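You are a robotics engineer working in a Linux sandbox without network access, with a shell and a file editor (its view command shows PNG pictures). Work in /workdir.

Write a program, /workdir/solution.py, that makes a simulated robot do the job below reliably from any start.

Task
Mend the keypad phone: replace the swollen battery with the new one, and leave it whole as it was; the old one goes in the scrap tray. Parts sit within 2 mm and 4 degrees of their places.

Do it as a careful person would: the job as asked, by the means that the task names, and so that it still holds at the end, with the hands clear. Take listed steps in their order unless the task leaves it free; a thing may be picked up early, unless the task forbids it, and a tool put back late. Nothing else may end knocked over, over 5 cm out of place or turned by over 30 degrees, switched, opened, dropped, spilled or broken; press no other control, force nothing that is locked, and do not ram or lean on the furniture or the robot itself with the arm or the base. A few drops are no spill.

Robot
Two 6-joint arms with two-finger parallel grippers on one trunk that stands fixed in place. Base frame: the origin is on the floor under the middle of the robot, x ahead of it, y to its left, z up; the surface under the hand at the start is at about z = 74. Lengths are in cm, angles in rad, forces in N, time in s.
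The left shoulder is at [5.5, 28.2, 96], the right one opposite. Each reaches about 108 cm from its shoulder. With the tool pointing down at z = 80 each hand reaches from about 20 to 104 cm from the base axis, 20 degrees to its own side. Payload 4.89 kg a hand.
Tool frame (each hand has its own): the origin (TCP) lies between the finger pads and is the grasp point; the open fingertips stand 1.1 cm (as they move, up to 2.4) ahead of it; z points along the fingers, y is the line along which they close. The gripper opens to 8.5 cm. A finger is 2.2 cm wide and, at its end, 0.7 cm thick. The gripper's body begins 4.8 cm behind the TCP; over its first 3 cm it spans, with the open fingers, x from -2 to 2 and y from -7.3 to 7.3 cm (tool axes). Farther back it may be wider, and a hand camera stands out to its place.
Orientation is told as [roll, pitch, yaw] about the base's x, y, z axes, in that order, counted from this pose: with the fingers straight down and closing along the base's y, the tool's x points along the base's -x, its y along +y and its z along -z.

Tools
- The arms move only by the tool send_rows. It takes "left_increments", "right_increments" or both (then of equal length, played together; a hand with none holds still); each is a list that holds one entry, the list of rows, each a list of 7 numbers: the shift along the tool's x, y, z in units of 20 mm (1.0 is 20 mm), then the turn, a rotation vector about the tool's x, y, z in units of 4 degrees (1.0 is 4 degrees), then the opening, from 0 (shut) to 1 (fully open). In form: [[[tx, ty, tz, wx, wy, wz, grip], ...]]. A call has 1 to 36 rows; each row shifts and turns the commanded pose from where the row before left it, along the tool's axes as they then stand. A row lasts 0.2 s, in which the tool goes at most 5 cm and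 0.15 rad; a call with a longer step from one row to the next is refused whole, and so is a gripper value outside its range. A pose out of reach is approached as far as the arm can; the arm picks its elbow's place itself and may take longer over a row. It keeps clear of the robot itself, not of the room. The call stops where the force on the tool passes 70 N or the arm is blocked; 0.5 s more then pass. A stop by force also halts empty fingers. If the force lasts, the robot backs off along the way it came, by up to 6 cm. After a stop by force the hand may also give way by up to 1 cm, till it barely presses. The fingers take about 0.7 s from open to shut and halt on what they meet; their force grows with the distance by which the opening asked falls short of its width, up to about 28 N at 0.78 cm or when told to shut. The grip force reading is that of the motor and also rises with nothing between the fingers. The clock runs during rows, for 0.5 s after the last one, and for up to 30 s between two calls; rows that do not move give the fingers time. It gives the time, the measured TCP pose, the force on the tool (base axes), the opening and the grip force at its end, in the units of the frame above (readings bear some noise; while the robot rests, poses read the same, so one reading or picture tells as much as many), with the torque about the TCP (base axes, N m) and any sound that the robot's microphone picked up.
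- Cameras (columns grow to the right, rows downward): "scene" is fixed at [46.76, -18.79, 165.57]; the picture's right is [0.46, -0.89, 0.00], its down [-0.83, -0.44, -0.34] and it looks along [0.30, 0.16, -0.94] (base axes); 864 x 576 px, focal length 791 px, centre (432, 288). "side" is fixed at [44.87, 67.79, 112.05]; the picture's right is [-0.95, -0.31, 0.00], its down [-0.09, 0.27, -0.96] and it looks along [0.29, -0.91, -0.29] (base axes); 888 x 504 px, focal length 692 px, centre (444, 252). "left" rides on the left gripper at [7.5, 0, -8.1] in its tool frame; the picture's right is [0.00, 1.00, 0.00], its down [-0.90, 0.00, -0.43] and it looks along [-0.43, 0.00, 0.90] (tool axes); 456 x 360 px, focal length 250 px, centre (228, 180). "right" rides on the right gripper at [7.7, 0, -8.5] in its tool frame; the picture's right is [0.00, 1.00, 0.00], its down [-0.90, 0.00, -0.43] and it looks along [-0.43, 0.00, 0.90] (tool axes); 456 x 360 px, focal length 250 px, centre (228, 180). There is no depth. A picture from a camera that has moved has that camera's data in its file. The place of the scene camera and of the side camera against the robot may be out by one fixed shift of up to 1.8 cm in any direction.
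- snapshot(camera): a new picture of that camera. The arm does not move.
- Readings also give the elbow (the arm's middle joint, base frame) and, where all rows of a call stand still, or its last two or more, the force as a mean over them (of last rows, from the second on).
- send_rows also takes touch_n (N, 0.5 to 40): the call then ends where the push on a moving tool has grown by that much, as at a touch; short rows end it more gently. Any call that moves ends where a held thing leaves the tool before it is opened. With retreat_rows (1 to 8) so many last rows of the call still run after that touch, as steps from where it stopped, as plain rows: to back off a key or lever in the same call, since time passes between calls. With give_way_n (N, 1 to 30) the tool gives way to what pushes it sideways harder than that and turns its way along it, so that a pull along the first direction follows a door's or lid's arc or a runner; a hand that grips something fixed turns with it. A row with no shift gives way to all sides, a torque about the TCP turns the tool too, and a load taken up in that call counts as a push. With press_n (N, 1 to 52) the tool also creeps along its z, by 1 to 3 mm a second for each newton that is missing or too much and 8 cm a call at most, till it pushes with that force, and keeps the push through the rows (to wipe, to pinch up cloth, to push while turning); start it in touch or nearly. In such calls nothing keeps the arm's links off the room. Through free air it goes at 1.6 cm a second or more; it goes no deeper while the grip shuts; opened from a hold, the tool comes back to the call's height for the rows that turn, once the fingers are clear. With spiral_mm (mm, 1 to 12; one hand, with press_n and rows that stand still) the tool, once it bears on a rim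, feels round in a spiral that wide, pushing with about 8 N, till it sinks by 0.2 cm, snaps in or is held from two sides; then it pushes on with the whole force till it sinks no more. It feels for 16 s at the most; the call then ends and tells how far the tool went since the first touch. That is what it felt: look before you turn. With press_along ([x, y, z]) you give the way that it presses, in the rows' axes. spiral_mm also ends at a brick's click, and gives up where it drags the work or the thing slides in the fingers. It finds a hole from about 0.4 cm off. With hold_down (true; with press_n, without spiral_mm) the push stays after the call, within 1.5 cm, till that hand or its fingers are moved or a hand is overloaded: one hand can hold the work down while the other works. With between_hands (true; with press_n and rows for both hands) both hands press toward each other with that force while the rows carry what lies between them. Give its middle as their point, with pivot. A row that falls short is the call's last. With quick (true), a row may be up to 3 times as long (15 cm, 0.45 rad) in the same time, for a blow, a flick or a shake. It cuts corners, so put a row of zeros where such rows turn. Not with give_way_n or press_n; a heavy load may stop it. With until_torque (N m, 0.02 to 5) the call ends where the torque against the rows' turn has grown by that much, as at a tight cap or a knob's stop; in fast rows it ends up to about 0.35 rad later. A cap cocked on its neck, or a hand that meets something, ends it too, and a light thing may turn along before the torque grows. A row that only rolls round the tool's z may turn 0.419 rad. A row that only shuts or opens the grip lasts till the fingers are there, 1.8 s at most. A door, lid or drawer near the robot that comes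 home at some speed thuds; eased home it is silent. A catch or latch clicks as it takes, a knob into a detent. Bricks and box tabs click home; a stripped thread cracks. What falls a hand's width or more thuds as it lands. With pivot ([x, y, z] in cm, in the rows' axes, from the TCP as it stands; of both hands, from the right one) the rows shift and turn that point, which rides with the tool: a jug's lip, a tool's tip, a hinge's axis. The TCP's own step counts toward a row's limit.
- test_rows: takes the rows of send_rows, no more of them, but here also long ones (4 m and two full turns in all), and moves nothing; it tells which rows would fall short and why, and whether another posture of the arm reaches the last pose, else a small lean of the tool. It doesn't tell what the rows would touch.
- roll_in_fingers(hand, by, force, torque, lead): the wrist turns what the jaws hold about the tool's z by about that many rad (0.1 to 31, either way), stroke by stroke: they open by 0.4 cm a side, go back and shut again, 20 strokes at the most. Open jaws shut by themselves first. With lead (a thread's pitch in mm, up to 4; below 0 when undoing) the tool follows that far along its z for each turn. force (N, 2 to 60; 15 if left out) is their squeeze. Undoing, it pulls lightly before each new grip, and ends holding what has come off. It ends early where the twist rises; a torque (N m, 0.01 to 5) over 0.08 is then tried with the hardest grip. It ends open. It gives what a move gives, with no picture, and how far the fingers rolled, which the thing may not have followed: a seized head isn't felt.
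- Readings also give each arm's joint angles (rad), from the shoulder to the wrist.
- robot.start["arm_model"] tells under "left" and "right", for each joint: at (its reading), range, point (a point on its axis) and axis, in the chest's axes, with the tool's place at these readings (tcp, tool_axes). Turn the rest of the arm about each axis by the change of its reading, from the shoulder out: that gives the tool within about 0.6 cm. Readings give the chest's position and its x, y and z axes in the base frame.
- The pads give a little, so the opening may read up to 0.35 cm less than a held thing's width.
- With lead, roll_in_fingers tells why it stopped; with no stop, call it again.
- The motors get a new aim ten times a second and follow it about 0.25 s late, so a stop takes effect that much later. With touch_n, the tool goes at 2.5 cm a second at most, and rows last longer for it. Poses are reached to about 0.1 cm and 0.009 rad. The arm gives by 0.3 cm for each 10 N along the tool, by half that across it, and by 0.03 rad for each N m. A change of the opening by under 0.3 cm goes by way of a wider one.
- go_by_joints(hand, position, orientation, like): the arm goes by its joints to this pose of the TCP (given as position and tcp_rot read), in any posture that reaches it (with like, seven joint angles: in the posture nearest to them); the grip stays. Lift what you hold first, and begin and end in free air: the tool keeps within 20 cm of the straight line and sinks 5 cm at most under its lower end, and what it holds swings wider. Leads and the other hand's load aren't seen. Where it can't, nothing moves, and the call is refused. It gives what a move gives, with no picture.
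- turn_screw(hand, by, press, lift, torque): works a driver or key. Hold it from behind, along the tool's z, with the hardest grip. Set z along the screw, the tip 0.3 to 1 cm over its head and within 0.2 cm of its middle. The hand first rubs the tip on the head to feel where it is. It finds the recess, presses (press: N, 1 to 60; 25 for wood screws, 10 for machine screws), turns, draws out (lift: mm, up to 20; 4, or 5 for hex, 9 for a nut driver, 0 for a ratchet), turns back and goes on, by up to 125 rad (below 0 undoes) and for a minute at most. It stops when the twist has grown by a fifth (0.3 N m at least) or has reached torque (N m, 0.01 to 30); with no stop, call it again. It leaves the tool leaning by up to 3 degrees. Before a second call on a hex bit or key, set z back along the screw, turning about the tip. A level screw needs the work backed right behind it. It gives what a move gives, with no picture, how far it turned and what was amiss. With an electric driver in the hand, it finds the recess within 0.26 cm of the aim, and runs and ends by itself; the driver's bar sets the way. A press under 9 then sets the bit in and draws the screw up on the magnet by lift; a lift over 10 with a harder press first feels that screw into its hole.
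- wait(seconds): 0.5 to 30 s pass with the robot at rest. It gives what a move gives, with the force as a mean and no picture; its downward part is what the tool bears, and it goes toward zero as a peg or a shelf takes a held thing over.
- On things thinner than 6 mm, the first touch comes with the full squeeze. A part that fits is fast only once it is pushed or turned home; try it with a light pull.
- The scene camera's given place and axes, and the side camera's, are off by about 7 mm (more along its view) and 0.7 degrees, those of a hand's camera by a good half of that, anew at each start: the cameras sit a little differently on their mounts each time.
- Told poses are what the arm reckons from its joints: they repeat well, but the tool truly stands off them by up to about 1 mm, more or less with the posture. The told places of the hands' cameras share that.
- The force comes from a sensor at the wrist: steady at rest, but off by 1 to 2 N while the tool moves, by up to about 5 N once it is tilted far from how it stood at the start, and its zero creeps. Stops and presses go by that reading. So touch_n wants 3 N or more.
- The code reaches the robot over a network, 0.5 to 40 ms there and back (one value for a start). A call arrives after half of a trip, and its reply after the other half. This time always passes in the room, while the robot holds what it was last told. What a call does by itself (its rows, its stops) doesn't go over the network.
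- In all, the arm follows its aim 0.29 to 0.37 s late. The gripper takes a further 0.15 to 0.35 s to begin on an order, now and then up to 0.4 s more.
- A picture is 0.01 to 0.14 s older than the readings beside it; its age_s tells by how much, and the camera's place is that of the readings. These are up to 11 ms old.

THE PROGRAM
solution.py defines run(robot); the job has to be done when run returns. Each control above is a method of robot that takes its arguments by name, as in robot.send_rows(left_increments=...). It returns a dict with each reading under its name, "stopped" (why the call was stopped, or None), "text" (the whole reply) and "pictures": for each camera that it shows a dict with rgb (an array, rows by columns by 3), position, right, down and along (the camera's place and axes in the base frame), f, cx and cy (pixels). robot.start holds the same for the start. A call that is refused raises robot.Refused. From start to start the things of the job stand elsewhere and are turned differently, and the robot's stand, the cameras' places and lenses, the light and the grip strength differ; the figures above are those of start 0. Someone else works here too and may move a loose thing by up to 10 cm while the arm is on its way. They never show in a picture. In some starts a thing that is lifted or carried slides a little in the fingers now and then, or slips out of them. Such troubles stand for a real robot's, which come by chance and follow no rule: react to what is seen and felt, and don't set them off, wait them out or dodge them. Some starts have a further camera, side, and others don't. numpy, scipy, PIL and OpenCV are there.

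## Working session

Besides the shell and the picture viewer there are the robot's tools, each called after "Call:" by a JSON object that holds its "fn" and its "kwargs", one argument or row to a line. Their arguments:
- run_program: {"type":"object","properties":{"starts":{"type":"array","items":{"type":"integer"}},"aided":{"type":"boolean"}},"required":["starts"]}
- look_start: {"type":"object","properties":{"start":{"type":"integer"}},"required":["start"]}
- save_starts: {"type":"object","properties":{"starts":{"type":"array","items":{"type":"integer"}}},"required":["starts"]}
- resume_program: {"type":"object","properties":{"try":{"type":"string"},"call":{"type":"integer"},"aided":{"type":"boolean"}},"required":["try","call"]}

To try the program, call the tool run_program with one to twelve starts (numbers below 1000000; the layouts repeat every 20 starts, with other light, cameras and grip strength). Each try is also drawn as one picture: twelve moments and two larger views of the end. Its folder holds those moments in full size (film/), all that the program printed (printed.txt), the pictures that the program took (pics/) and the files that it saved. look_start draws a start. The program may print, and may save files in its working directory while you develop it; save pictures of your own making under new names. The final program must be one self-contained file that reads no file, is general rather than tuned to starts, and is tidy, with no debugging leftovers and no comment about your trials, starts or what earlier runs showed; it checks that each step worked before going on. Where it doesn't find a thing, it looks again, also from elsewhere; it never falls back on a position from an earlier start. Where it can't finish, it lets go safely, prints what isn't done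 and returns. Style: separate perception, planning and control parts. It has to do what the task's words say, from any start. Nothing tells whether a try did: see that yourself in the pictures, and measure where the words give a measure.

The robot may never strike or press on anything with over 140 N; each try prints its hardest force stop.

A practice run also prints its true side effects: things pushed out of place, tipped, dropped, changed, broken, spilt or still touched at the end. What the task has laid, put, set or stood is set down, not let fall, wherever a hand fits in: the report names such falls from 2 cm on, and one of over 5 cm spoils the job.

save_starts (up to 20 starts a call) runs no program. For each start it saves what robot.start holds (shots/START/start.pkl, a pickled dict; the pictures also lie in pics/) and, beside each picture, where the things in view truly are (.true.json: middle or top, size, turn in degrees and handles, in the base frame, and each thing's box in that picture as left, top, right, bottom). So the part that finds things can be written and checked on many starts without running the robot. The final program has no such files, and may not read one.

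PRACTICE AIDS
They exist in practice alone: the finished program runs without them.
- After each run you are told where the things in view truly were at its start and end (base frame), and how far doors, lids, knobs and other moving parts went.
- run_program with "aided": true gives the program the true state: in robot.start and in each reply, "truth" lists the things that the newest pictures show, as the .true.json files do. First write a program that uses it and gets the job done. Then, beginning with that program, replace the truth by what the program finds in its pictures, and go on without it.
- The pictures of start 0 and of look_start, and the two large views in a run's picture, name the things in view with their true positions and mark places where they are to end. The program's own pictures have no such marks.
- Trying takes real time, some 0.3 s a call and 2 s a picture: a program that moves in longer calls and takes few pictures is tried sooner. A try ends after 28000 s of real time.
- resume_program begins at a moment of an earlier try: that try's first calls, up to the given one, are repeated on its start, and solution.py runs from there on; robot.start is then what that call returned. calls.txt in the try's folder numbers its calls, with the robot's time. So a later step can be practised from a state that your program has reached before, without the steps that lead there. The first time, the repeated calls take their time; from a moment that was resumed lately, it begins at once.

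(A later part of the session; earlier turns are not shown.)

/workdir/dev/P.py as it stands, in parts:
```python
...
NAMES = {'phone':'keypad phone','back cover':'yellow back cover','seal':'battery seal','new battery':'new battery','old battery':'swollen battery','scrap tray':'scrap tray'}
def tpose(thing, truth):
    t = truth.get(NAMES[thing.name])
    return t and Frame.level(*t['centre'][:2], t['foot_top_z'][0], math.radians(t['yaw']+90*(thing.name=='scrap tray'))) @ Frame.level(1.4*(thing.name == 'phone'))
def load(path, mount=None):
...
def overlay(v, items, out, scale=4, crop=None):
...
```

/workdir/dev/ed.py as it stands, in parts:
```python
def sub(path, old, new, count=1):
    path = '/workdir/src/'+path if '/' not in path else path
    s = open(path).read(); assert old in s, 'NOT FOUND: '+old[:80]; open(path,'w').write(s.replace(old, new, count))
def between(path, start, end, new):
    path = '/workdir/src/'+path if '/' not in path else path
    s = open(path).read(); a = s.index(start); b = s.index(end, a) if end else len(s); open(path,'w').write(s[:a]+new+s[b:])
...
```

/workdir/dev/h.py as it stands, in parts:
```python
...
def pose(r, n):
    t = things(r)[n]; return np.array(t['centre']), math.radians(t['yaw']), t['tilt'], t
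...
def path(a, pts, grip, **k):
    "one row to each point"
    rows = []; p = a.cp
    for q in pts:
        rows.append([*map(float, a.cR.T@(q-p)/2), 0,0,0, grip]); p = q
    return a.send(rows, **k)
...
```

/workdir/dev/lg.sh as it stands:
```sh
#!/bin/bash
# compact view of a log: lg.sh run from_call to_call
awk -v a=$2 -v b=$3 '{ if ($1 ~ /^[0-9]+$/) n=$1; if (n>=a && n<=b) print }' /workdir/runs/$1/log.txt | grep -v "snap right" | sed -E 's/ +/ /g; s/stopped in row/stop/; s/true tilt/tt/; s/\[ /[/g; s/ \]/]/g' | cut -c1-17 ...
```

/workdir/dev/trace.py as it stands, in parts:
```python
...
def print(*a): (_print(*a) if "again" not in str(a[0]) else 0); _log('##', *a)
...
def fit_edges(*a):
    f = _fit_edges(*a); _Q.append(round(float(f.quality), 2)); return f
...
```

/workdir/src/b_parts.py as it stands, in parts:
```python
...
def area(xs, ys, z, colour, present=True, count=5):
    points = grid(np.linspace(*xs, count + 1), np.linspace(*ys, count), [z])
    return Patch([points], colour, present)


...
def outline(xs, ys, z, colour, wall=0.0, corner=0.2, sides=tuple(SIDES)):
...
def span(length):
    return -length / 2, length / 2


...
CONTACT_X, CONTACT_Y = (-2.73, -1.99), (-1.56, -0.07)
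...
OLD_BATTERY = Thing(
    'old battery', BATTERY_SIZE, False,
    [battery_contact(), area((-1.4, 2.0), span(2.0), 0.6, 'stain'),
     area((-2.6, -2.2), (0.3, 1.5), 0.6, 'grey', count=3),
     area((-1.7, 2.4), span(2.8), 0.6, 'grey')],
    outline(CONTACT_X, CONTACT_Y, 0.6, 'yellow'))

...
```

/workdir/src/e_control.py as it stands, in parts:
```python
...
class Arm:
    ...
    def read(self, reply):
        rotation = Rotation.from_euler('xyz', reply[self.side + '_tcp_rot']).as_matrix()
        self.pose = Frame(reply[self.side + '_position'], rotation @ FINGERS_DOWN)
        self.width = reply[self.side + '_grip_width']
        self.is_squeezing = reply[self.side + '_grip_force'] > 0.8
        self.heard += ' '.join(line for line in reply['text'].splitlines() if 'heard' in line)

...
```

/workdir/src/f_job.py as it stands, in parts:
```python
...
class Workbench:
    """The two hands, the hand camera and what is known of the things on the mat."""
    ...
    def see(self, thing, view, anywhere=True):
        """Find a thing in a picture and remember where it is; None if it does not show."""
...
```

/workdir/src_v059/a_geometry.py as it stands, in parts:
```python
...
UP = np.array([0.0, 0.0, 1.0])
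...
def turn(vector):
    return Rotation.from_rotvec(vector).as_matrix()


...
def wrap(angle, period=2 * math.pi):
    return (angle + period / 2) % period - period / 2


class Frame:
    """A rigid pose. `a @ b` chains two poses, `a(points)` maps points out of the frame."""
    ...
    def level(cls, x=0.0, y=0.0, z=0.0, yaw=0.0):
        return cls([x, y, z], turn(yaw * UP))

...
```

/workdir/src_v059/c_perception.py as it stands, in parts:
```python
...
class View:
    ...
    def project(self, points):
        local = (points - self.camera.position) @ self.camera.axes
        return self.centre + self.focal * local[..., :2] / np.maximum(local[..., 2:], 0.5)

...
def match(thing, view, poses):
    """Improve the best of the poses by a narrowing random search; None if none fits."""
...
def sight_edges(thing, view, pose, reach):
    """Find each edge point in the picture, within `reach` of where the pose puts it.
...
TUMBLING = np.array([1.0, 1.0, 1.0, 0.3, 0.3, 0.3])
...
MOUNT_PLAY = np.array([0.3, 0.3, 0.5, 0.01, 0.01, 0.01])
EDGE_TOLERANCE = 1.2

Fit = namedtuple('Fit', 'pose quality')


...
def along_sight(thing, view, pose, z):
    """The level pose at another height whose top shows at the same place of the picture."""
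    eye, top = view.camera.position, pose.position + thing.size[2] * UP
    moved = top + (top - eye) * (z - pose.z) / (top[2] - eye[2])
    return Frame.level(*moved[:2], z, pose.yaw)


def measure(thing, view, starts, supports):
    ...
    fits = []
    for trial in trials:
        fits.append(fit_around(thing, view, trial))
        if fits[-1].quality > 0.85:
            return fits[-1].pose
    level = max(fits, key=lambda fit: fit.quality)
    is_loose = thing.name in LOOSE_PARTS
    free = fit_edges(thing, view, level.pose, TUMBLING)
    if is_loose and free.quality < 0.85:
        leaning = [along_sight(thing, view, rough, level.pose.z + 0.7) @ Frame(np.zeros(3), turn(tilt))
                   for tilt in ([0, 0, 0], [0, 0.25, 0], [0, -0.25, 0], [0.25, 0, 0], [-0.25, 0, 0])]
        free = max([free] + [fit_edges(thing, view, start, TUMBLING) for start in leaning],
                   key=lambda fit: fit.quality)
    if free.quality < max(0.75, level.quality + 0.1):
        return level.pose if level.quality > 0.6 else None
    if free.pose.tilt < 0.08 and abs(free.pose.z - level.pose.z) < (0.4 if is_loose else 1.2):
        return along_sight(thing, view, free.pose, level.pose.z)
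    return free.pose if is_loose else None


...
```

```bash
cd /workdir && dev/lg.sh 066_start12 125 200 | grep -v "find old battery: None" | cut -c1-160
```

```text
 125 [200.7] r n=11 p=[66.26 -7.41 94.] F=[0.8 0.6 0.] w=8.48 gf=0.1 
 find old battery: [68.08 -7.16 74.74] yaw 80.9 tilt 33.1 ERR [0.13 0.04 0.74] -2.1 tt 34 q=[0.0, 0.0, 0.0, 0.0, 0.0, 0.0, 0.0, 0.0, 0.71, 0.0, 0.0, 0.0, 0.0, 0
## Trying again: the old battery could not be measured.
let_go
scrap_old_battery
 127 [204.2] r n=12 p=[68.04 -7.1 81.01] F=[0.7 0.6 0.4] w=8.48 gf=0.1 
 find old battery: [67.79 -7.16 75.14] yaw 83.5 tilt 34.4 ERR [0.1 0.33 1.14] +0.5 tt 34 q=[0.0, 0.0, 0.0, 0.0, 0.0, 0.0, 0.0, 0.0, 0.0, 0.0, 0.0, 0.0, 0.57, 1.
take old battery
 129 [209.0] r n=24 touch_n p=[70.64 -7.38 78.18] F=[-0.5 0. 2.4] w=6.59 gf=0.0 stop 19 TOUCH
## Trying again: a finger met something beside the old battery.
let_go
 130 [210.0] r n=2 p=[70.7 -7.44 80.93] F=[-0.4 -0.2 1.4] w=6.59 gf=0.0 
scrap_old_battery
 131 [211.8] r n=6 p=[67.89 -7.18 80.99] F=[0.7 0.1 0.6] w=8.48 gf=0.0 
search old battery
 133 [213.6] r n=5 p=[70.73 -7.19 93.97] F=[-0.1 -0.1 0.4] w=8.48 gf=0.0 
 find old battery: [68.02 -7.23 74.66] yaw 82.5 tilt 31.9 ERR [0.06 0.08 0.66] -0.5 tt 34 q=[0.0, 0.0, 0.0, 0.0, 0.0, 0.0, 0.0, 0.0, 0.0, 0.0, 1.0]
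 135 [215.4] r n=5 p=[68.04 -7.18 80.98] F=[0.4 0. -0.4] w=8.48 gf=0.1 
 find old battery: [67.76 -7.17 75.19] yaw 83.9 tilt 34.3 ERR [0.09 0.36 1.19] +0.9 tt 34 q=[0.0, 0.0, 0.0, 0.0, 0.0, 0.0, 0.0, 0.0, 0.0, 0.0, 0.0, 0.0, 0.0, 1.
take old battery
 find phone: [72.22 -9.87 73.99] yaw -100.5 tilt 0.0 ERR [-0.1 -0.03 -0.01] +0.5 tt 0 q=[0.69, 0.69, 0.69, 0.69, 0.9]
 find scrap tray: [60.56 -8.19 73.99] yaw -88.7 tilt 0.0 ERR [0.04 -0.01 -0.01] +0.3 tt 0 q=[1.0]
slide old battery
 137 [217.7] r n=2 p=[68.15 -7.24 81.] F=[0.5 0.5 -0.6] w=0.32 gf=0.0 
 138 [223.3] r n=25 touch_n p=[68.11 -7.2 77.11] F=[-0.3 0.3 1.4] w=0.32 gf=0.1 
## Trying again: the fingers had no room around the old battery.
let_go
 139 [224.3] r n=2 p=[68.1 -7.22 80.98] F=[0.5 0.4 0.1] w=0.32 gf=0.0 
scrap_old_battery
 140 [225.9] r n=2 p=[67.74 -7.17 81.] F=[-0.1 0.5 0.] w=8.51 gf=0.2 
 find old battery: [68.13 -7.26 73.99] yaw 86.6 tilt 0.0 ERR [0.04 0.07 -0.01] +0.6 tt 0 q=[1.0]
 find scrap tray: [60.53 -8.18 73.99] yaw -88.6 tilt 0.0 ERR [0.07 -0.02 -0.01] +0.4 tt 0 q=[1.0]
take old battery
 142 [229.5] r n=14 touch_n p=[68.16 -7.25 76.1] F=[0.5 -0.3 0.3] w=6.66 gf=0.2 
 143 [231.3] r n=1 p=[68.16 -7.25 76.12] F=[0.6 -0.2 0.] w=5.6 gf=23.7 
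 144 [234.5] r n=13 p=[69.85 -8.94 79.01] F=[0. 0.4 -0.3] w=5.6 gf=23.8 
## INJECT old battery f=0.23
 145 [235.9] r n=1 p=[69.85 -8.94 79.01] F=[0.1 0.7 -0.2] w=6.4 gf=0.2 
 146 [237.5] r n=1 p=[69.85 -8.94 79.01] F=[-0.2 0.9 -0.3] w=0.0 gf=18.3 
## Trying again: the old battery slipped from the fingers.
let_go
 147 [238.4] r n=1 p=[69.83 -8.96 81.01] F=[0.8 -0.6 -0.5] w=0.0 gf=19.3 
scrap_old_battery
 148 [239.4] r n=2 p=[69.79 -8.92 80.97] F=[0.8 -0.7 -0.1] w=8.0 gf=0.0 
 find old battery: [69.19 -9.01 75.43] yaw 159.1 tilt 11.6 ERR [0.12 0.27 1.43] +1.1 tt 16 q=[0.0, 0.0, 0.0, 0.0, 0.0, 0.0, 0.0, 0.0, 0.0, 0.0, 1.0]
take old battery
 150 [244.7] r n=22 touch_n p=[68.85 -8.88 77.24] F=[0.6 0.3 0.] w=5.06 gf=0.1 
 151 [246.1] r n=1 p=[68.85 -8.88 77.26] F=[0.3 1.1 0.] w=3.58 gf=24.0 
 152 [248.3] r n=8 p=[62.55 -8.15 79.32] F=[0.7 -0.2 -0.6] w=3.58 gf=24.4 
 find scrap tray: [56.1 -7.94 73.99] yaw -94.6 tilt 0.0 ERR [0.11 -0.05 -0.01] +0.4 tt 0 q=[0.0, 1.0, 0.0, 0.0, 0.0]
 154 [250.7] r n=8 p=[69.21 -8.71 78.71] F=[0.3 -0.2 -0.1] w=3.58 gf=23.6 
## INJECT old battery f=0.39
 155 [251.9] r n=1 p=[69.21 -8.7 78.72] F=[0.4 0. 0.] w=4.42 gf=0.1 
 156 [253.4] r n=1 p=[69.21 -8.71 78.72] F=[0.5 0.3 0.1] w=0.0 gf=18.1 
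## Trying again: the old battery slipped from the fingers.
let_go
 157 [254.4] r n=2 p=[69.2 -8.72 80.98] F=[1.1 0.4 -0.9] w=0.0 gf=18.9 
scrap_old_battery
 158 [257.6] r n=13 p=[69.22 -8.73 80.98] F=[0.5 0.7 -0.3] w=8.48 gf=0.0 
 find old battery: [69.09 -8.4 75.01] yaw -123.6 tilt 14.4 ERR [-0.11 -0.21 1.01] +0.4 tt 17 q=[0.0, 0.0, 0.0, 0.0, 0.0, 0.0, 0.0, 0.0, 0.0, 0.0, 1.0]
take old battery
 160 [263.2] r n=23 touch_n p=[68.66 -8.52 76.89] F=[1. 0.3 1.6] w=5.06 gf=0.8 
 161 [264.6] r n=1 p=[68.72 -8.65 77.12] F=[1. -2.5 6.2] w=3.65 gf=23.8 
 162 [267.6] r n=12 p=[58.05 -8.16 79.77] F=[0.6 0. 0.] w=3.65 gf=24.2 
 find scrap tray: [56.08 -7.91 73.99] yaw -94.6 tilt 0.0 ERR [0.13 -0.08 -0.01] +0.4 tt 0 q=[1.0]
lower
 164 [270.3] r n=10 p=[70.11 -9.44 79.07] F=[0.3 0.6 -0.5] w=3.65 gf=24.1 
## INJECT old battery f=0.26
 165 [271.6] r n=1 p=[70.11 -9.44 79.06] F=[0.3 0.6 -0.3] w=4.51 gf=0.1 
 166 [273.0] r n=1 p=[70.11 -9.44 79.06] F=[0.6 0.4 0.] w=0.0 gf=18.6 
## Trying again: the old battery slipped from the fingers.
let_go
 167 [273.8] r n=1 p=[70.07 -9.45 80.96] F=[0.4 -0.2 -0.3] w=0.0 gf=18.7 
scrap_old_battery
 168 [277.0] r n=13 p=[70.04 -9.43 81.01] F=[0.1 -0.8 0.2] w=8.51 gf=0.1 
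 find old battery: [70.18 -9.5 75.19] yaw -116.0 tilt 0.0 ERR [-0.08 -0.06 -0.01] -0.0 tt 0 q=[1.0]
take old battery
 170 [279.9] r n=11 touch_n p=[70.17 -9.5 77.3] F=[0.9 0.7 0.3] w=6.59 gf=0.0 
 171 [282.1] r n=1 p=[70.18 -9.48 77.33] F=[1.1 -0.1 0.] w=5.6 gf=23.5 
 172 [285.0] r n=11 p=[67.24 -8.84 79.11] F=[0.8 -0.2 -0.8] w=5.6 gf=23.8 
## INJECT old battery f=0.52
 173 [286.2] r n=1 p=[67.24 -8.84 79.1] F=[0.7 0. 0.3] w=6.4 gf=0.1 
 174 [288.0] r n=1 p=[67.25 -8.84 79.09] F=[0.4 0.4 -0.4] w=0.0 gf=19.4 
## Trying again: the old battery slipped from the fingers.
let_go
 175 [288.8] r n=1 p=[67.13 -8.89 80.95] F=[0.7 -0.1 -0.3] w=0.0 gf=19.3 
scrap_old_battery
 176 [290.4] r n=2 p=[67.29 -8.86 81.03] F=[0.7 0.6 0.2] w=8.48 gf=0.1 
 find old battery: [67.04 -8.64 74.47] yaw -55.0 tilt 8.7 ERR [-0.08 -0.02 0.47] +2.0 tt 11 q=[0.0, 0.0, 0.0, 0.0, 0.0, 0.0, 0.0, 0.0, 0.0, 0.0, 1.0]
 find scrap tray: [56.1 -7.95 73.99] yaw -94.5 tilt 0.0 ERR [0.11 -0.04 -0.01] +0.5 tt 0 q=[1.0]
take old battery
 178 [296.3] r n=24 touch_n p=[66.69 -8.7 76.62] F=[0.3 0.2 0.4] w=4.99 gf=0.1 stop 24 TOUCH
 179 [297.1] r n=1 p=[66.72 -8.7 76.85] F=[0.6 0. -0.7] w=4.99 gf=0.0 
 180 [298.3] r n=1 p=[66.73 -8.72 76.9] F=[0.7 0.7 1.9] w=3.58 gf=23.4 
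 181 [301.1] r n=11 p=[58.06 -8.15 79.67] F=[0.1 0. -0.3] w=3.58 gf=23.9 
 find scrap tray: [56.09 -7.89 73.99] yaw -94.6 tilt 0.0 ERR [0.12 -0.1 -0.01] +0.4 tt 0 q=[1.0]
lower
 183 [302.5] r n=3 p=[56.13 -7.95 79.32] F=[1.1 0.2 0.] w=3.58 gf=23.3 
 184 [305.2] r n=15 touch_n p=[56.13 -7.97 77.01] F=[1.2 0.3 0.6] w=3.58 gf=23.3 stop 11 TOUCH
 -> lower 0.17185027585985324 
 185 [306.4] r n=1 p=[56.13 -7.97 77.01] F=[0.7 0.1 -0.2] w=4.99 gf=0.0 
 186 [307.5] r n=2 p=[56.16 -7.91 80.94] F=[0.6 -0.5 0.3] w=4.99 gf=0.0 
scrap_old_battery
 187 [310.7] r n=13 p=[56.13 -7.94 80.96] F=[0.3 0.7 -0.3] w=8.51 gf=0.1 
 find old battery: [56.22 -7.92 74.39] yaw -4.3 tilt 0.0 ERR [-0.09 0.07 -0.01] +0.7 tt 0 q=[1.0]
 find scrap tray: [56.1 -7.89 73.99] yaw -94.6 tilt 0.0 ERR [0.11 -0.11 -0.01] +0.4 tt 0 q=[0.77, 1.0, 0.77, 0.77, 0.77]
fit new battery
 189 [312.8] r n=6 p=[61.16 11.24 80.98] F=[0.1 0. 0.2] w=8.51 gf=0.0 
 find new battery: [60.8 11.18 75.29] yaw -117.7 tilt 0.0 ERR [-0.03 -0.12 -0.01] +0.3 tt 0 q=[0.93, 0.93, 0.93, 0.93, 0.93]
take new battery
 191 [315.6] r n=10 touch_n p=[60.78 11.21 77.75] F=[1.1 0.1 0.2] w=4.99 gf=0.0 
 192 [317.8] r n=1 p=[60.78 11.2 77.77] F=[0.7 0.5 0.6] w=3.58 gf=24.1 
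insert new battery
 193 [319.4] r n=5 p=[61.93 9.11 79.4] F=[0.6 0.5 -0.1] w=3.58 gf=24.4 
## INJECT new battery f=0.12
 194 [320.6] r n=1 p=[61.92 9.11 79.39] F=[0.5 0.9 0.6] w=4.42 gf=0.1 
 195 [322.0] r n=1 p=[61.92 9.12 79.4] F=[0.7 0.6 0.6] w=0.0 gf=19.6 
## Trying again: the new battery slipped from the fingers.
let_go
 196 [322.8] r n=1 p=[61.9 9.09 80.94] F=[0.7 0.6 -0.4] w=0.0 gf=19.4 
fit new battery
 197 [323.9] r n=2 p=[61.89 9.09 80.95] F=[0.6 0.3 0.2] w=8.51 gf=0.7 
 find new battery: [61.77 9.11 75.11] yaw -118.7 tilt 19.7 ERR [-0.03 -0.16 0.61] +0.3 tt 19 q=[0.61, 0.62, 0.63, 0.62, 0.62, 0.61, 0.62, 0.61, 0.62, 0.62, 0.63
take new battery
 199 [328.1] r n=16 touch_n p=[62.47 8.73 77.37] F=[0. -0.5 1.4] w=4.99 gf=0.0 stop 16 TOUCH
 200 [328.9] r n=1 p=[62.45 8.71 77.59] F=[-0.9 -0.8 0.7] w=4.99 gf=0.0 
```

```bash
cd /workdir && cat dev/P.py; ls runs/066_start12 | head -80 | tr '\n' ' '; python3 - <<'E'
import pickle, cv2, numpy as np
ims=[]
for r,n in (('066_start12',128),('066_start12',132),('066_start12',141),('066_start12',149),('066_start20',107),('066_start20',127)):
    d=pickle.load(open(f'runs/{r}/s{n:03d}.pkl','rb'))
    ims.append(d['pic']['rgb'])
im=np.vstack([np.hstack(ims[:3]),np.hstack(ims[3:])])
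cv2.imwrite('/tmp/m.png',im[...,::-1])
E
```

```text
import pickle, glob, sys, json, time
for _f in ('a_geometry','b_parts','c_perception','d_planning'): exec(open(f'/workdir/src/{_f}.py').read())
np.set_printoptions(precision=3, suppress=True, linewidth=200)
NAMES = {'phone':'keypad phone','back cover':'yellow back cover','seal':'battery seal','new battery':'new battery','old battery':'swollen battery','scrap tray':'scrap tray'}
def tpose(thing, truth):
    t = truth.get(NAMES[thing.name])
    return t and Frame.level(*t['centre'][:2], t['foot_top_z'][0], math.radians(t['yaw']+90*(thing.name=='scrap tray'))) @ Frame.level(1.4*(thing.name == 'phone'))
def load(path, mount=None):
    d = pickle.load(open(path,'rb')); v = View(d['pic'], d['mount'] if mount is None else mount)
    hand = Frame(*d['hand'])
    for h in finger_hulls(d['width']): v.block(hand(h))
    if d['mat']:
        m = Mat.__new__(Mat); m.low, m.high = d['mat']; c = m.colour_in(v); d['M'] = m
        if c is not None: v.balance(c)
    d['P'] = {k: Frame(*p) for k, p in d['poses'].items()}; d['H'] = hand
    return v, d
def overlay(v, items, out, scale=4, crop=None):
    im = cv2.resize(np.uint8(v.rgb*(0.6+0.4*v.clear[...,None]))[...,::-1], None, fx=scale, fy=scale, interpolation=cv2.INTER_CUBIC)
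    allp = []
    for thing, pose in items:
        p = (v.project(pose(np.vstack(edge_points(thing, v, pose)[:2])))+0.5)*scale-0.5; allp.append(p)
        for q in p: cv2.circle(im, tuple(np.round(q).astype(int)), 1, (0,255,0), -1)
    if crop is not None:
        a = np.vstack(allp); lo = np.maximum(0, a.min(0)-crop*scale).astype(int); hi = (a.max(0)+crop*scale).astype(int)
        im = im[lo[1]:hi[1], lo[0]:hi[0]]
    if out: cv2.imwrite(out, im)
    return im
calls.txt film film.png log.txt pics printed.txt s002.pkl s004.pkl s008.pkl s010.pkl s012.pkl s014.pkl s016.pkl s018.pkl s020.pkl s024.pkl s037.pkl s039.pkl s043.pkl s054.pkl s056.pkl s058.pkl s065.pkl s067.pkl s069.pkl s078.pkl s080.pkl s088.pkl s090.pkl s092.pkl s094.pkl s096.pkl s098.pkl s100.pkl s102.pkl s104.pkl s106.pkl s108.pkl s110.pkl s112.pkl s114.pkl s116.pkl s118.pkl s120.pkl s122.pkl s124.pkl s126.pkl s128.pkl s132.pkl s134.pkl s136.pkl s141.pkl s149.pkl s153.pkl s159.pkl s163.pkl s169.pkl s177.pkl s182.pkl s188.pkl s190.pkl s198.pkl s207.pkl s215.pkl s221.pkl s230.pkl s238.pkl s246.pkl s255.pkl s263.pkl s271.pkl s275.pkl s281.pkl s283.pkl s287.pkl s293.pkl s298.pkl s300.pkl s304.pkl s310.pkl 
```

View /tmp/m.png

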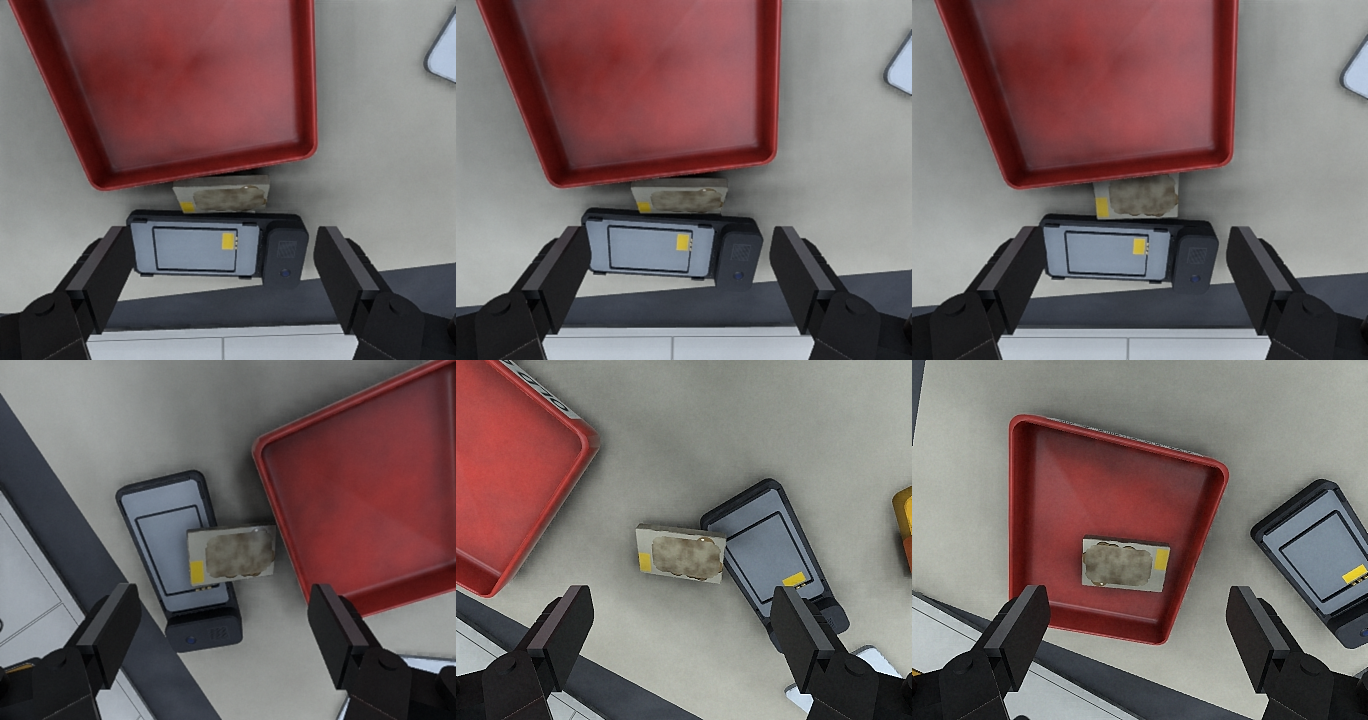

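```bash
cd /workdir && cat dev/ed.py && cat > dev/ob.py <<'E'
# offline evaluation of old-battery perception
import re, os
exec(open('/workdir/dev/P.py').read())
exec(open('/workdir/src/e_control.py').read()); exec(open('/workdir/src/f_job.py').read())
def cases(name, pattern):
    for log in sorted(glob.glob(f'/workdir/runs/{pattern}/log.txt')):
        n=None; done=set()
        for l in open(log):
            m=re.match(r'\s+(\d+) snap',l)
            if m: n=int(m.group(1))
            if f'find {name}' in l and n not in done:
                done.add(n); yield f'{os.path.dirname(log)}/s{n:03d}.pkl'
def bench(d):
    w=Workbench.__new__(Workbench); w.poses=d['P']; w.table=d['table']; w.mat=d.get('M'); return w
def evaluate(thing, patterns, verbose=True):
    out=[]
    for pat in patterns:
        for f in cases(thing.name, pat):
            if not os.path.exists(f): continue
            v,d=load(f); t=d['truth'].get(NAMES[thing.name])
            if not t: continue
            w=bench(d); t0=time.time(); p=w.see(thing,v)
            tt=t.get('tilt') or 0
            if p is None: out.append((f,tt,None)); continue
            c=p(np.array([0,0,0.5]))
            out.append((f,tt,(np.linalg.norm(c[:2]-t['centre'][:2]), c[2]-t['centre'][2], wrap(math.degrees(p.yaw)-t['yaw'],360), math.degrees(p.tilt)-tt, d['H'].z)))
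    return out
def summary(out):
    for lo,hi in ((0,3),(3,90)):
        o=[x for x in out if lo<=x[1]<hi]; e=np.array([x[2] for x in o if x[2]])
        print(f'tilt {lo}-{hi}: n={len(o)} none={len(o)-len(e)} bad={np.sum((e[:,0]>0.5)|(abs(e[:,2])>10)|(abs(e[:,1])>0.7))} med',np.median(abs(e[:,:4]),0),'p90',np.percentile(abs(e[:,:4]),90,axis=0))
def show(out):
    for f,tt,e in out:
        if e is None or e[0]>0.4 or abs(e[2])>6 or abs(e[1])>0.5 or abs(e[3])>6: print(f[14:],tt,e and np.round(e,2))
if __name__=='__main__':
    out=evaluate(OLD_BATTERY,['06[0-6]_*']); summary(out); show(out)
E
time python3 dev/ob.py
```

```text
def sub(path, old, new, count=1):
    path = '/workdir/src/'+path if '/' not in path else path
    s = open(path).read(); assert old in s, 'NOT FOUND: '+old[:80]; open(path,'w').write(s.replace(old, new, count))
def between(path, start, end, new):
    path = '/workdir/src/'+path if '/' not in path else path
    s = open(path).read(); a = s.index(start); b = s.index(end, a) if end else len(s); open(path,'w').write(s[:a]+new+s[b:])
B, C, D, E, F = 'b_parts.py', 'c_perception.py', 'd_planning.py', 'e_control.py', 'f_job.py'
tilt 0-3: n=94 none=0 bad=0 med [0.094 0.195 0.45  0.   ] p90 [0.142 0.215 0.937 0.   ]
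tilt 3-90: n=54 none=9 bad=20 med [0.189 0.526 1.101 3.195] p90 [ 1.89   2.178 46.072 23.629]
064_start20/s088.pkl 19 [  0.22  -0.91   3.9  -19.    80.99]
064_start20/s095.pkl 19 [  0.09  -0.91   2.93 -19.    81.02]
064_start20/s097.pkl 19 [  0.13  -0.91   4.39 -19.    80.99]
064_start20/s104.pkl 19 [  0.05  -0.91   2.5  -19.    80.93]
064_start20/s113.pkl 19 [  0.05  -0.91   2.34 -19.    80.98]
064_start20/s115.pkl 19 [  0.12  -0.91   3.43 -19.    81.  ]
064_start20/s122.pkl 19 [  0.08  -0.91   2.79 -19.    80.95]
064_start20/s124.pkl 19 [  0.14  -0.91   3.4  -19.    80.98]
064_start20/s131.pkl 19 [  0.04  -0.91   2.88 -19.    80.95]
064_start20/s149.pkl 20 [ 0.27  0.5  -0.15 -0.42 80.98]
064_start20/s178.pkl 20 [ 0.32  0.53 -0.19 -1.47 80.98]
066_start12/s088.pkl 34 [ 3.12  4.02 73.58  5.95 80.95]
066_start12/s090.pkl 34 [  4.07  -0.27   0.29 -27.26  80.98]
066_start12/s094.pkl 34 [ 1.96  3.   83.13 27.99 80.99]
066_start12/s096.pkl 34 None
066_start12/s098.pkl 34 [ 0.19  0.96 -4.8   1.28 94.05]
066_start12/s100.pkl 34 [ 1.89  2.93 85.08 31.96 80.92]
066_start12/s102.pkl 34 None
066_start12/s104.pkl 34 None
066_start12/s108.pkl 34 None
066_start12/s112.pkl 34 [ 1.97  2.95 81.88 26.71 80.98]
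066_start12/s114.pkl 34 None
066_start12/s116.pkl 34 [ 0.14  0.9   0.69 -0.16 93.99]
066_start12/s118.pkl 34 [ 1.88  2.82 83.49 28.45 80.95]
066_start12/s120.pkl 34 None
066_start12/s122.pkl 34 None
066_start12/s124.pkl 34 None
066_start12/s132.pkl 34 None
066_start12/s149.pkl 16 [ 0.35  0.72  1.09 -4.43 80.97]
066_start20/s107.pkl 14 [  0.23  -0.6    3.65 -14.    80.98]
066_start20/s115.pkl 25 [ 0.14  0.64  0.46  0.65 81.  ]
066_start20/s117.pkl 25 [ 0.15  0.63  0.4   0.24 81.02]
066_start29/s089.pkl 19 [  0.38  -1.21   0.1  -19.    80.95]
066_start29/s091.pkl 19 [  0.01  -0.81   1.99 -19.    80.94]
real	0m22.543s
user	0m21.811s
sys	0m0.436s
```

```bash
cd /workdir && sed -i 's/np.array(\[0,0,0.5\])/np.array([0,0,0.3])/' dev/ob.py && cat > /tmp/t1.py <<'E'
exec(open('/workdir/dev/ob.py').read().replace("__name__=='__main__'","0"))
# show overlays at truth for level cases, with outline edges
T=OLD_BATTERY._replace(edges=OLD_BATTERY.edges+outline(span(5.5),span(3.5),0.6,'light'))
ims=[]
for f in list(cases('old battery','06[01]_*'))[::6][:12]:
    v,d=load(f); P=tpose(OLD_BATTERY,d['truth'])
    if P is None: continue
    fit=fit_edges(T,v,P); s=sight_edges(T,v,fit.pose,0.3)
    im=overlay(v,[],None,scale=4)
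    for q in (s.pixels+0.5)*4-0.5: cv2.circle(im,tuple(np.round(q).astype(int)),2,(0,255,0),-1)
    c=(v.project(P.position[None]+0.5*UP)[0]*4).astype(int); im=np.pad(im,((300,300),(300,300),(0,0)))[c[1]+120:c[1]+480,c[0]+80:c[0]+520]
    cv2.putText(im,f'{fit.quality:.2f}',(5,25),0,0.8,(0,0,255),2); ims.append(im)
ims=ims[:9]
cv2.imwrite('/tmp/m.png',np.vstack([np.hstack(ims[i:i+3]) for i in (0,3,6)]))
E
python3 /tmp/t1.py
```

```text
(no output)
```

View /tmp/m.png

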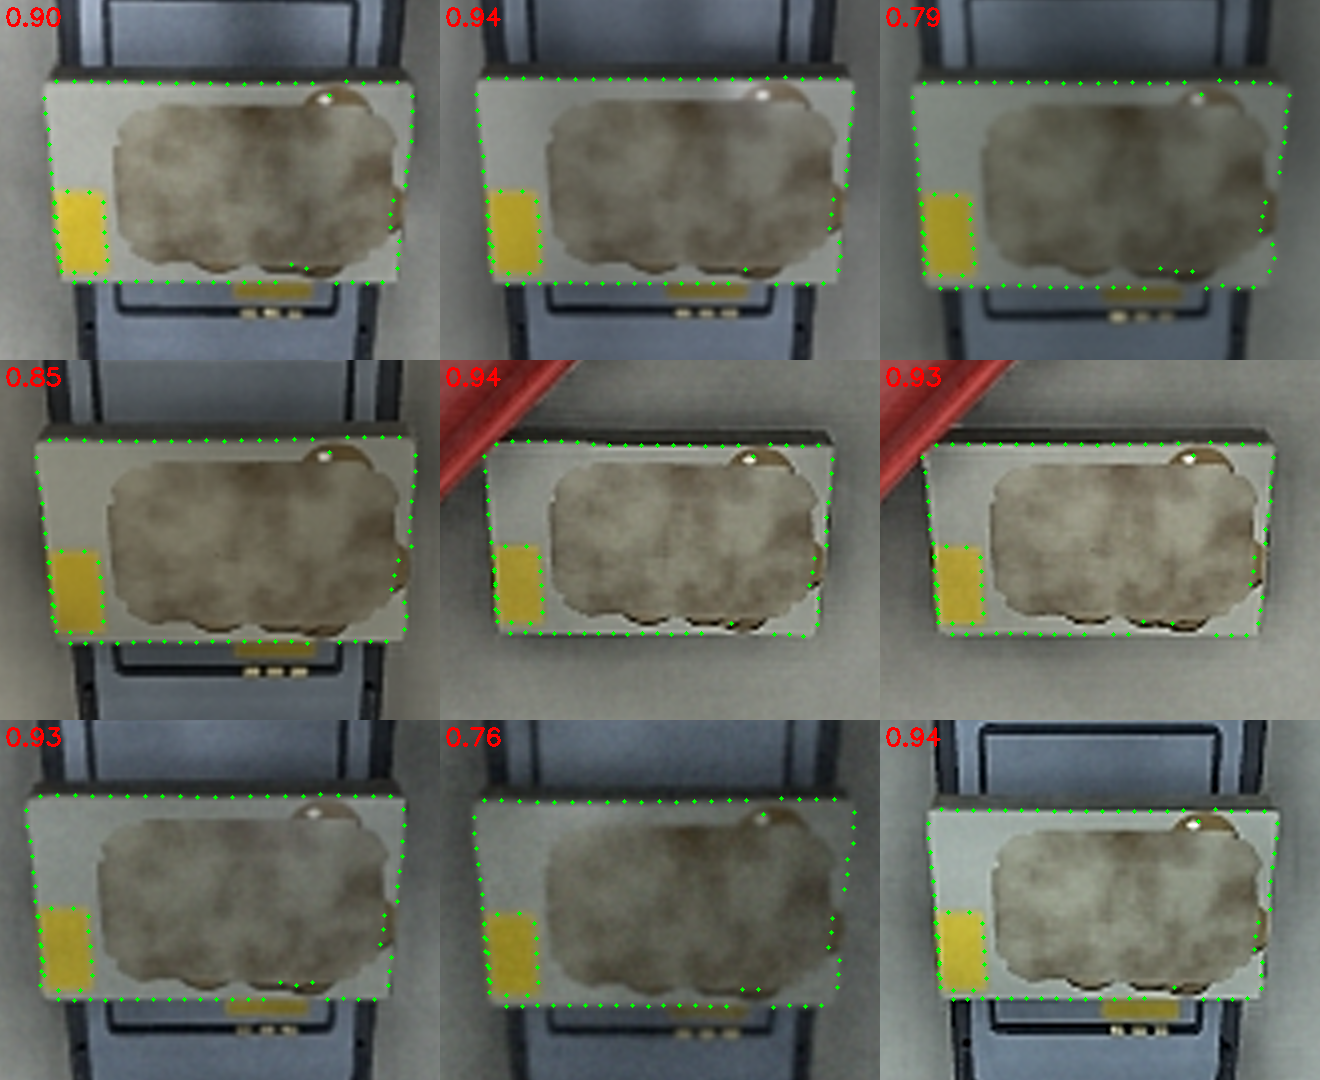

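```bash
cd /workdir && python3 - <<'E'
exec(open('dev/ed.py').read())
sub(B,"""     area((-1.7, 2.4), span(2.8), 0.6, 'grey')],
    outline(CONTACT_X, CONTACT_Y, 0.6, 'yellow'))""","""     area((-1.7, 2.4), span(2.8), 0.6, 'grey')],
    outline(span(5.58), span(3.58), 0.6, 'light') + outline(CONTACT_X, CONTACT_Y, 0.6, 'yellow'))""")
E
time python3 dev/ob.py
```

```text
tilt 0-3: n=94 none=0 bad=0 med [0.09  0.005 0.252 0.   ] p90 [0.143 0.055 0.57  0.   ]
tilt 3-90: n=54 none=16 bad=5 med [0.125 0.175 0.423 0.714] p90 [0.539 0.302 2.409 9.413]
064_start20/s140.pkl 20 [ 0.62  0.37  3.57  1.56 80.99]
064_start20/s149.pkl 20 [ 0.71  0.52  3.58  1.68 80.98]
064_start20/s158.pkl 20 [ 0.53  0.29  2.38  0.49 80.93]
064_start20/s176.pkl 20 [ 0.55  0.28  2.47  0.47 80.93]
066_start12/s088.pkl 34 None
066_start12/s090.pkl 34 None
066_start12/s092.pkl 34 [ 0.38  0.32  2.09 -8.63 81.01]
066_start12/s094.pkl 34 None
066_start12/s096.pkl 34 None
066_start12/s098.pkl 34 [  0.77  -0.91   1.13 -34.    94.05]
066_start12/s100.pkl 34 None
066_start12/s102.pkl 34 None
066_start12/s104.pkl 34 None
066_start12/s108.pkl 34 None
066_start12/s112.pkl 34 None
066_start12/s114.pkl 34 None
066_start12/s116.pkl 34 None
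066_start12/s118.pkl 34 None
066_start12/s120.pkl 34 None
066_start12/s122.pkl 34 [  0.29   0.2    0.78 -11.25  94.01]
066_start12/s124.pkl 34 [  0.25   0.06   0.7  -11.3   94.  ]
066_start12/s126.pkl 34 [  0.13  -0.1   -3.58 -13.6   94.  ]
066_start12/s128.pkl 34 None
066_start12/s132.pkl 34 None
066_start12/s136.pkl 34 None
real	0m30.279s
user	0m29.913s
sys	0m0.313s
```

```bash
cd /workdir && python3 - <<'E'
exec(open('dev/ed.py').read())
between(C,"    if is_loose and free.quality < 0.85:","    if free.quality < max(0.75","""    if is_loose and free.quality < 0.85:
        raised = along_sight(thing, view, rough, level.pose.z + 0.7)
        leaning = [raised @ Frame(np.zeros(3), turn(tilt)) for tilt in LEANINGS]
        free = max([free] + [fit_edges(thing, view, start, TUMBLING) for start in leaning],
                   key=lambda fit: fit.quality)
""")
sub(C,"if free.quality < max(0.75, level.quality + 0.1):","if free.quality < max(0.65 if thing is OLD_BATTERY else 0.75, level.quality + 0.1):")
sub(C,"EDGE_TOLERANCE = 1.2\n","""EDGE_TOLERANCE = 1.2
LEANINGS = [(0.0, 0.0, 0.0)] + [tilt for angle in (0.25, -0.25, 0.55, -0.55)
                                for tilt in ((angle, 0.0, 0.0), (0.0, angle, 0.0))]
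""")
E
time python3 dev/ob.py
```

```text
tilt 0-3: n=94 none=0 bad=0 med [0.09  0.005 0.252 0.   ] p90 [0.143 0.055 0.57  0.   ]
tilt 3-90: n=54 none=14 bad=5 med [0.105 0.175 0.423 0.769] p90 [0.408 0.323 2.386 7.991]
064_start20/s140.pkl 20 [ 0.62  0.37  3.57  1.56 80.99]
064_start20/s149.pkl 20 [ 0.71  0.52  3.58  1.68 80.98]
064_start20/s158.pkl 20 [ 0.53  0.29  2.38  0.49 80.93]
064_start20/s176.pkl 20 [ 0.55  0.28  2.47  0.47 80.93]
066_start12/s088.pkl 34 None
066_start12/s090.pkl 34 None
066_start12/s092.pkl 34 [ 0.38  0.32  2.09 -8.63 81.01]
066_start12/s094.pkl 34 None
066_start12/s096.pkl 34 None
066_start12/s098.pkl 34 [ 0.18 -0.23  2.04 12.82 94.05]
066_start12/s100.pkl 34 None
066_start12/s102.pkl 34 None
066_start12/s104.pkl 34 None
066_start12/s108.pkl 34 None
066_start12/s112.pkl 34 None
066_start12/s114.pkl 34 None
066_start12/s116.pkl 34 None
066_start12/s118.pkl 34 None
066_start12/s120.pkl 34 None
066_start12/s124.pkl 34 [  0.25   0.06   0.7  -11.3   94.  ]
066_start12/s126.pkl 34 [ 0.39 -0.51  0.2  10.66 94.  ]
066_start12/s132.pkl 34 None
066_start29/s089.pkl 19 [ 0.15 -0.76  2.41 -7.92 80.95]
real	0m32.119s
user	0m31.955s
sys	0m0.256s
```

```bash
cd /workdir && cat > /tmp/t2.py <<'E'
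exec(open('/workdir/dev/ob.py').read().replace("__name__=='__main__'","0"))
_fe=fit_edges; Q=[]
def fit_edges(*a):
    f=_fe(*a); Q.append(f); return f
_m=match
def match(*a):
    r=_m(*a); print('   match', r and (r.position, math.degrees(r.yaw))); return r
ims=[]
for n in (88,90,94,100,102,132):
    v,d=load(f'/workdir/runs/066_start12/s{n:03d}.pkl'); w=bench(d); Q.clear()
    g=d['P'].get('old battery'); print(n,'guess',g.position,math.degrees(g.yaw))
    p=w.see(OLD_BATTERY,v); print([round(float(q.quality),2) for q in Q])
    b=max(Q,key=lambda q:q.quality).pose if Q else g
    im=overlay(v,[(OLD_BATTERY,b)],None,scale=4)
    c=(v.project(np.array([[68,-7.2,75]]))[0]*4).astype(int); ims.append(np.pad(im,((300,300),(300,300),(0,0)))[c[1]+120:c[1]+480,c[0]+60:c[0]+540])
cv2.imwrite('/tmp/m.png',np.vstack([np.hstack(ims[i:i+3]) for i in (0,3)]))
E
python3 /tmp/t2.py
```

```text
88 guess [66.328 -8.658 74.485] 122.43032793932134
   match None
   match (array([69.197, -7.63 , 74.485]), 171.5924984888526)
[0.0, 0.22, 0.26, 0.17, 0.26, 0.33, 0.28, 0.22, 0.33, 0.33, 0.24, 0.3, 0.38, 0.28, 0.18]
90 guess [65.418 -9.118 78.839] 156.58425206719158
   match (array([ 67.439, -10.025,  78.839]), 138.29374446923353)
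   match (array([ 67.448, -10.064,  78.839]), 137.45387099864004)
[0.13, 0.0, 0.15, 0.0, 0.0, 0.19, 0.2, 0.0, 0.21, 0.16, 0.0, 0.0, 0.15, 0.19, 0.18, 0.15, 0.0, 0.15, 0.0, 0.17, 0.21, 0.23, 0.0, 0.15, 0.2, 0.0, 0.0, 0.18, 0.21, 0.13]
94 guess [67.802 -7.205 75.038] 84.83435394634313
   match None
   match (array([68.784, -7.653, 75.038]), 172.6519241224995)
[0.18, 0.22, 0.15, 0.18, 0.3, 0.33, 0.28, 0.3, 0.32, 0.22, 0.23, 0.24, 0.18, 0.22, 0.32]
100 guess [67.997 -7.126 75.75 ] 78.19678857132138
   match None
   match (array([68.624, -6.953, 75.75 ]), 159.10928676025023)
[0.2, 0.17, 0.15, 0.17, 0.21, 0.21, 0.37, 0.33, 0.24, 0.35, 0.18, 0.26, 0.18, 0.24, 0.22]
102 guess [66.36  -7.218 77.928] 168.07800055619484
   match None
   match (array([68.854, -8.758, 77.928]), 174.22315081077832)
[0.24, 0.27, 0.22, 0.25, 0.24, 0.25, 0.33, 0.34, 0.37, 0.35, 0.3, 0.22, 0.27, 0.33, 0.11]
132 guess [67.789 -7.16  75.14 ] 83.49591068831216
   match None
   match None
[]
```

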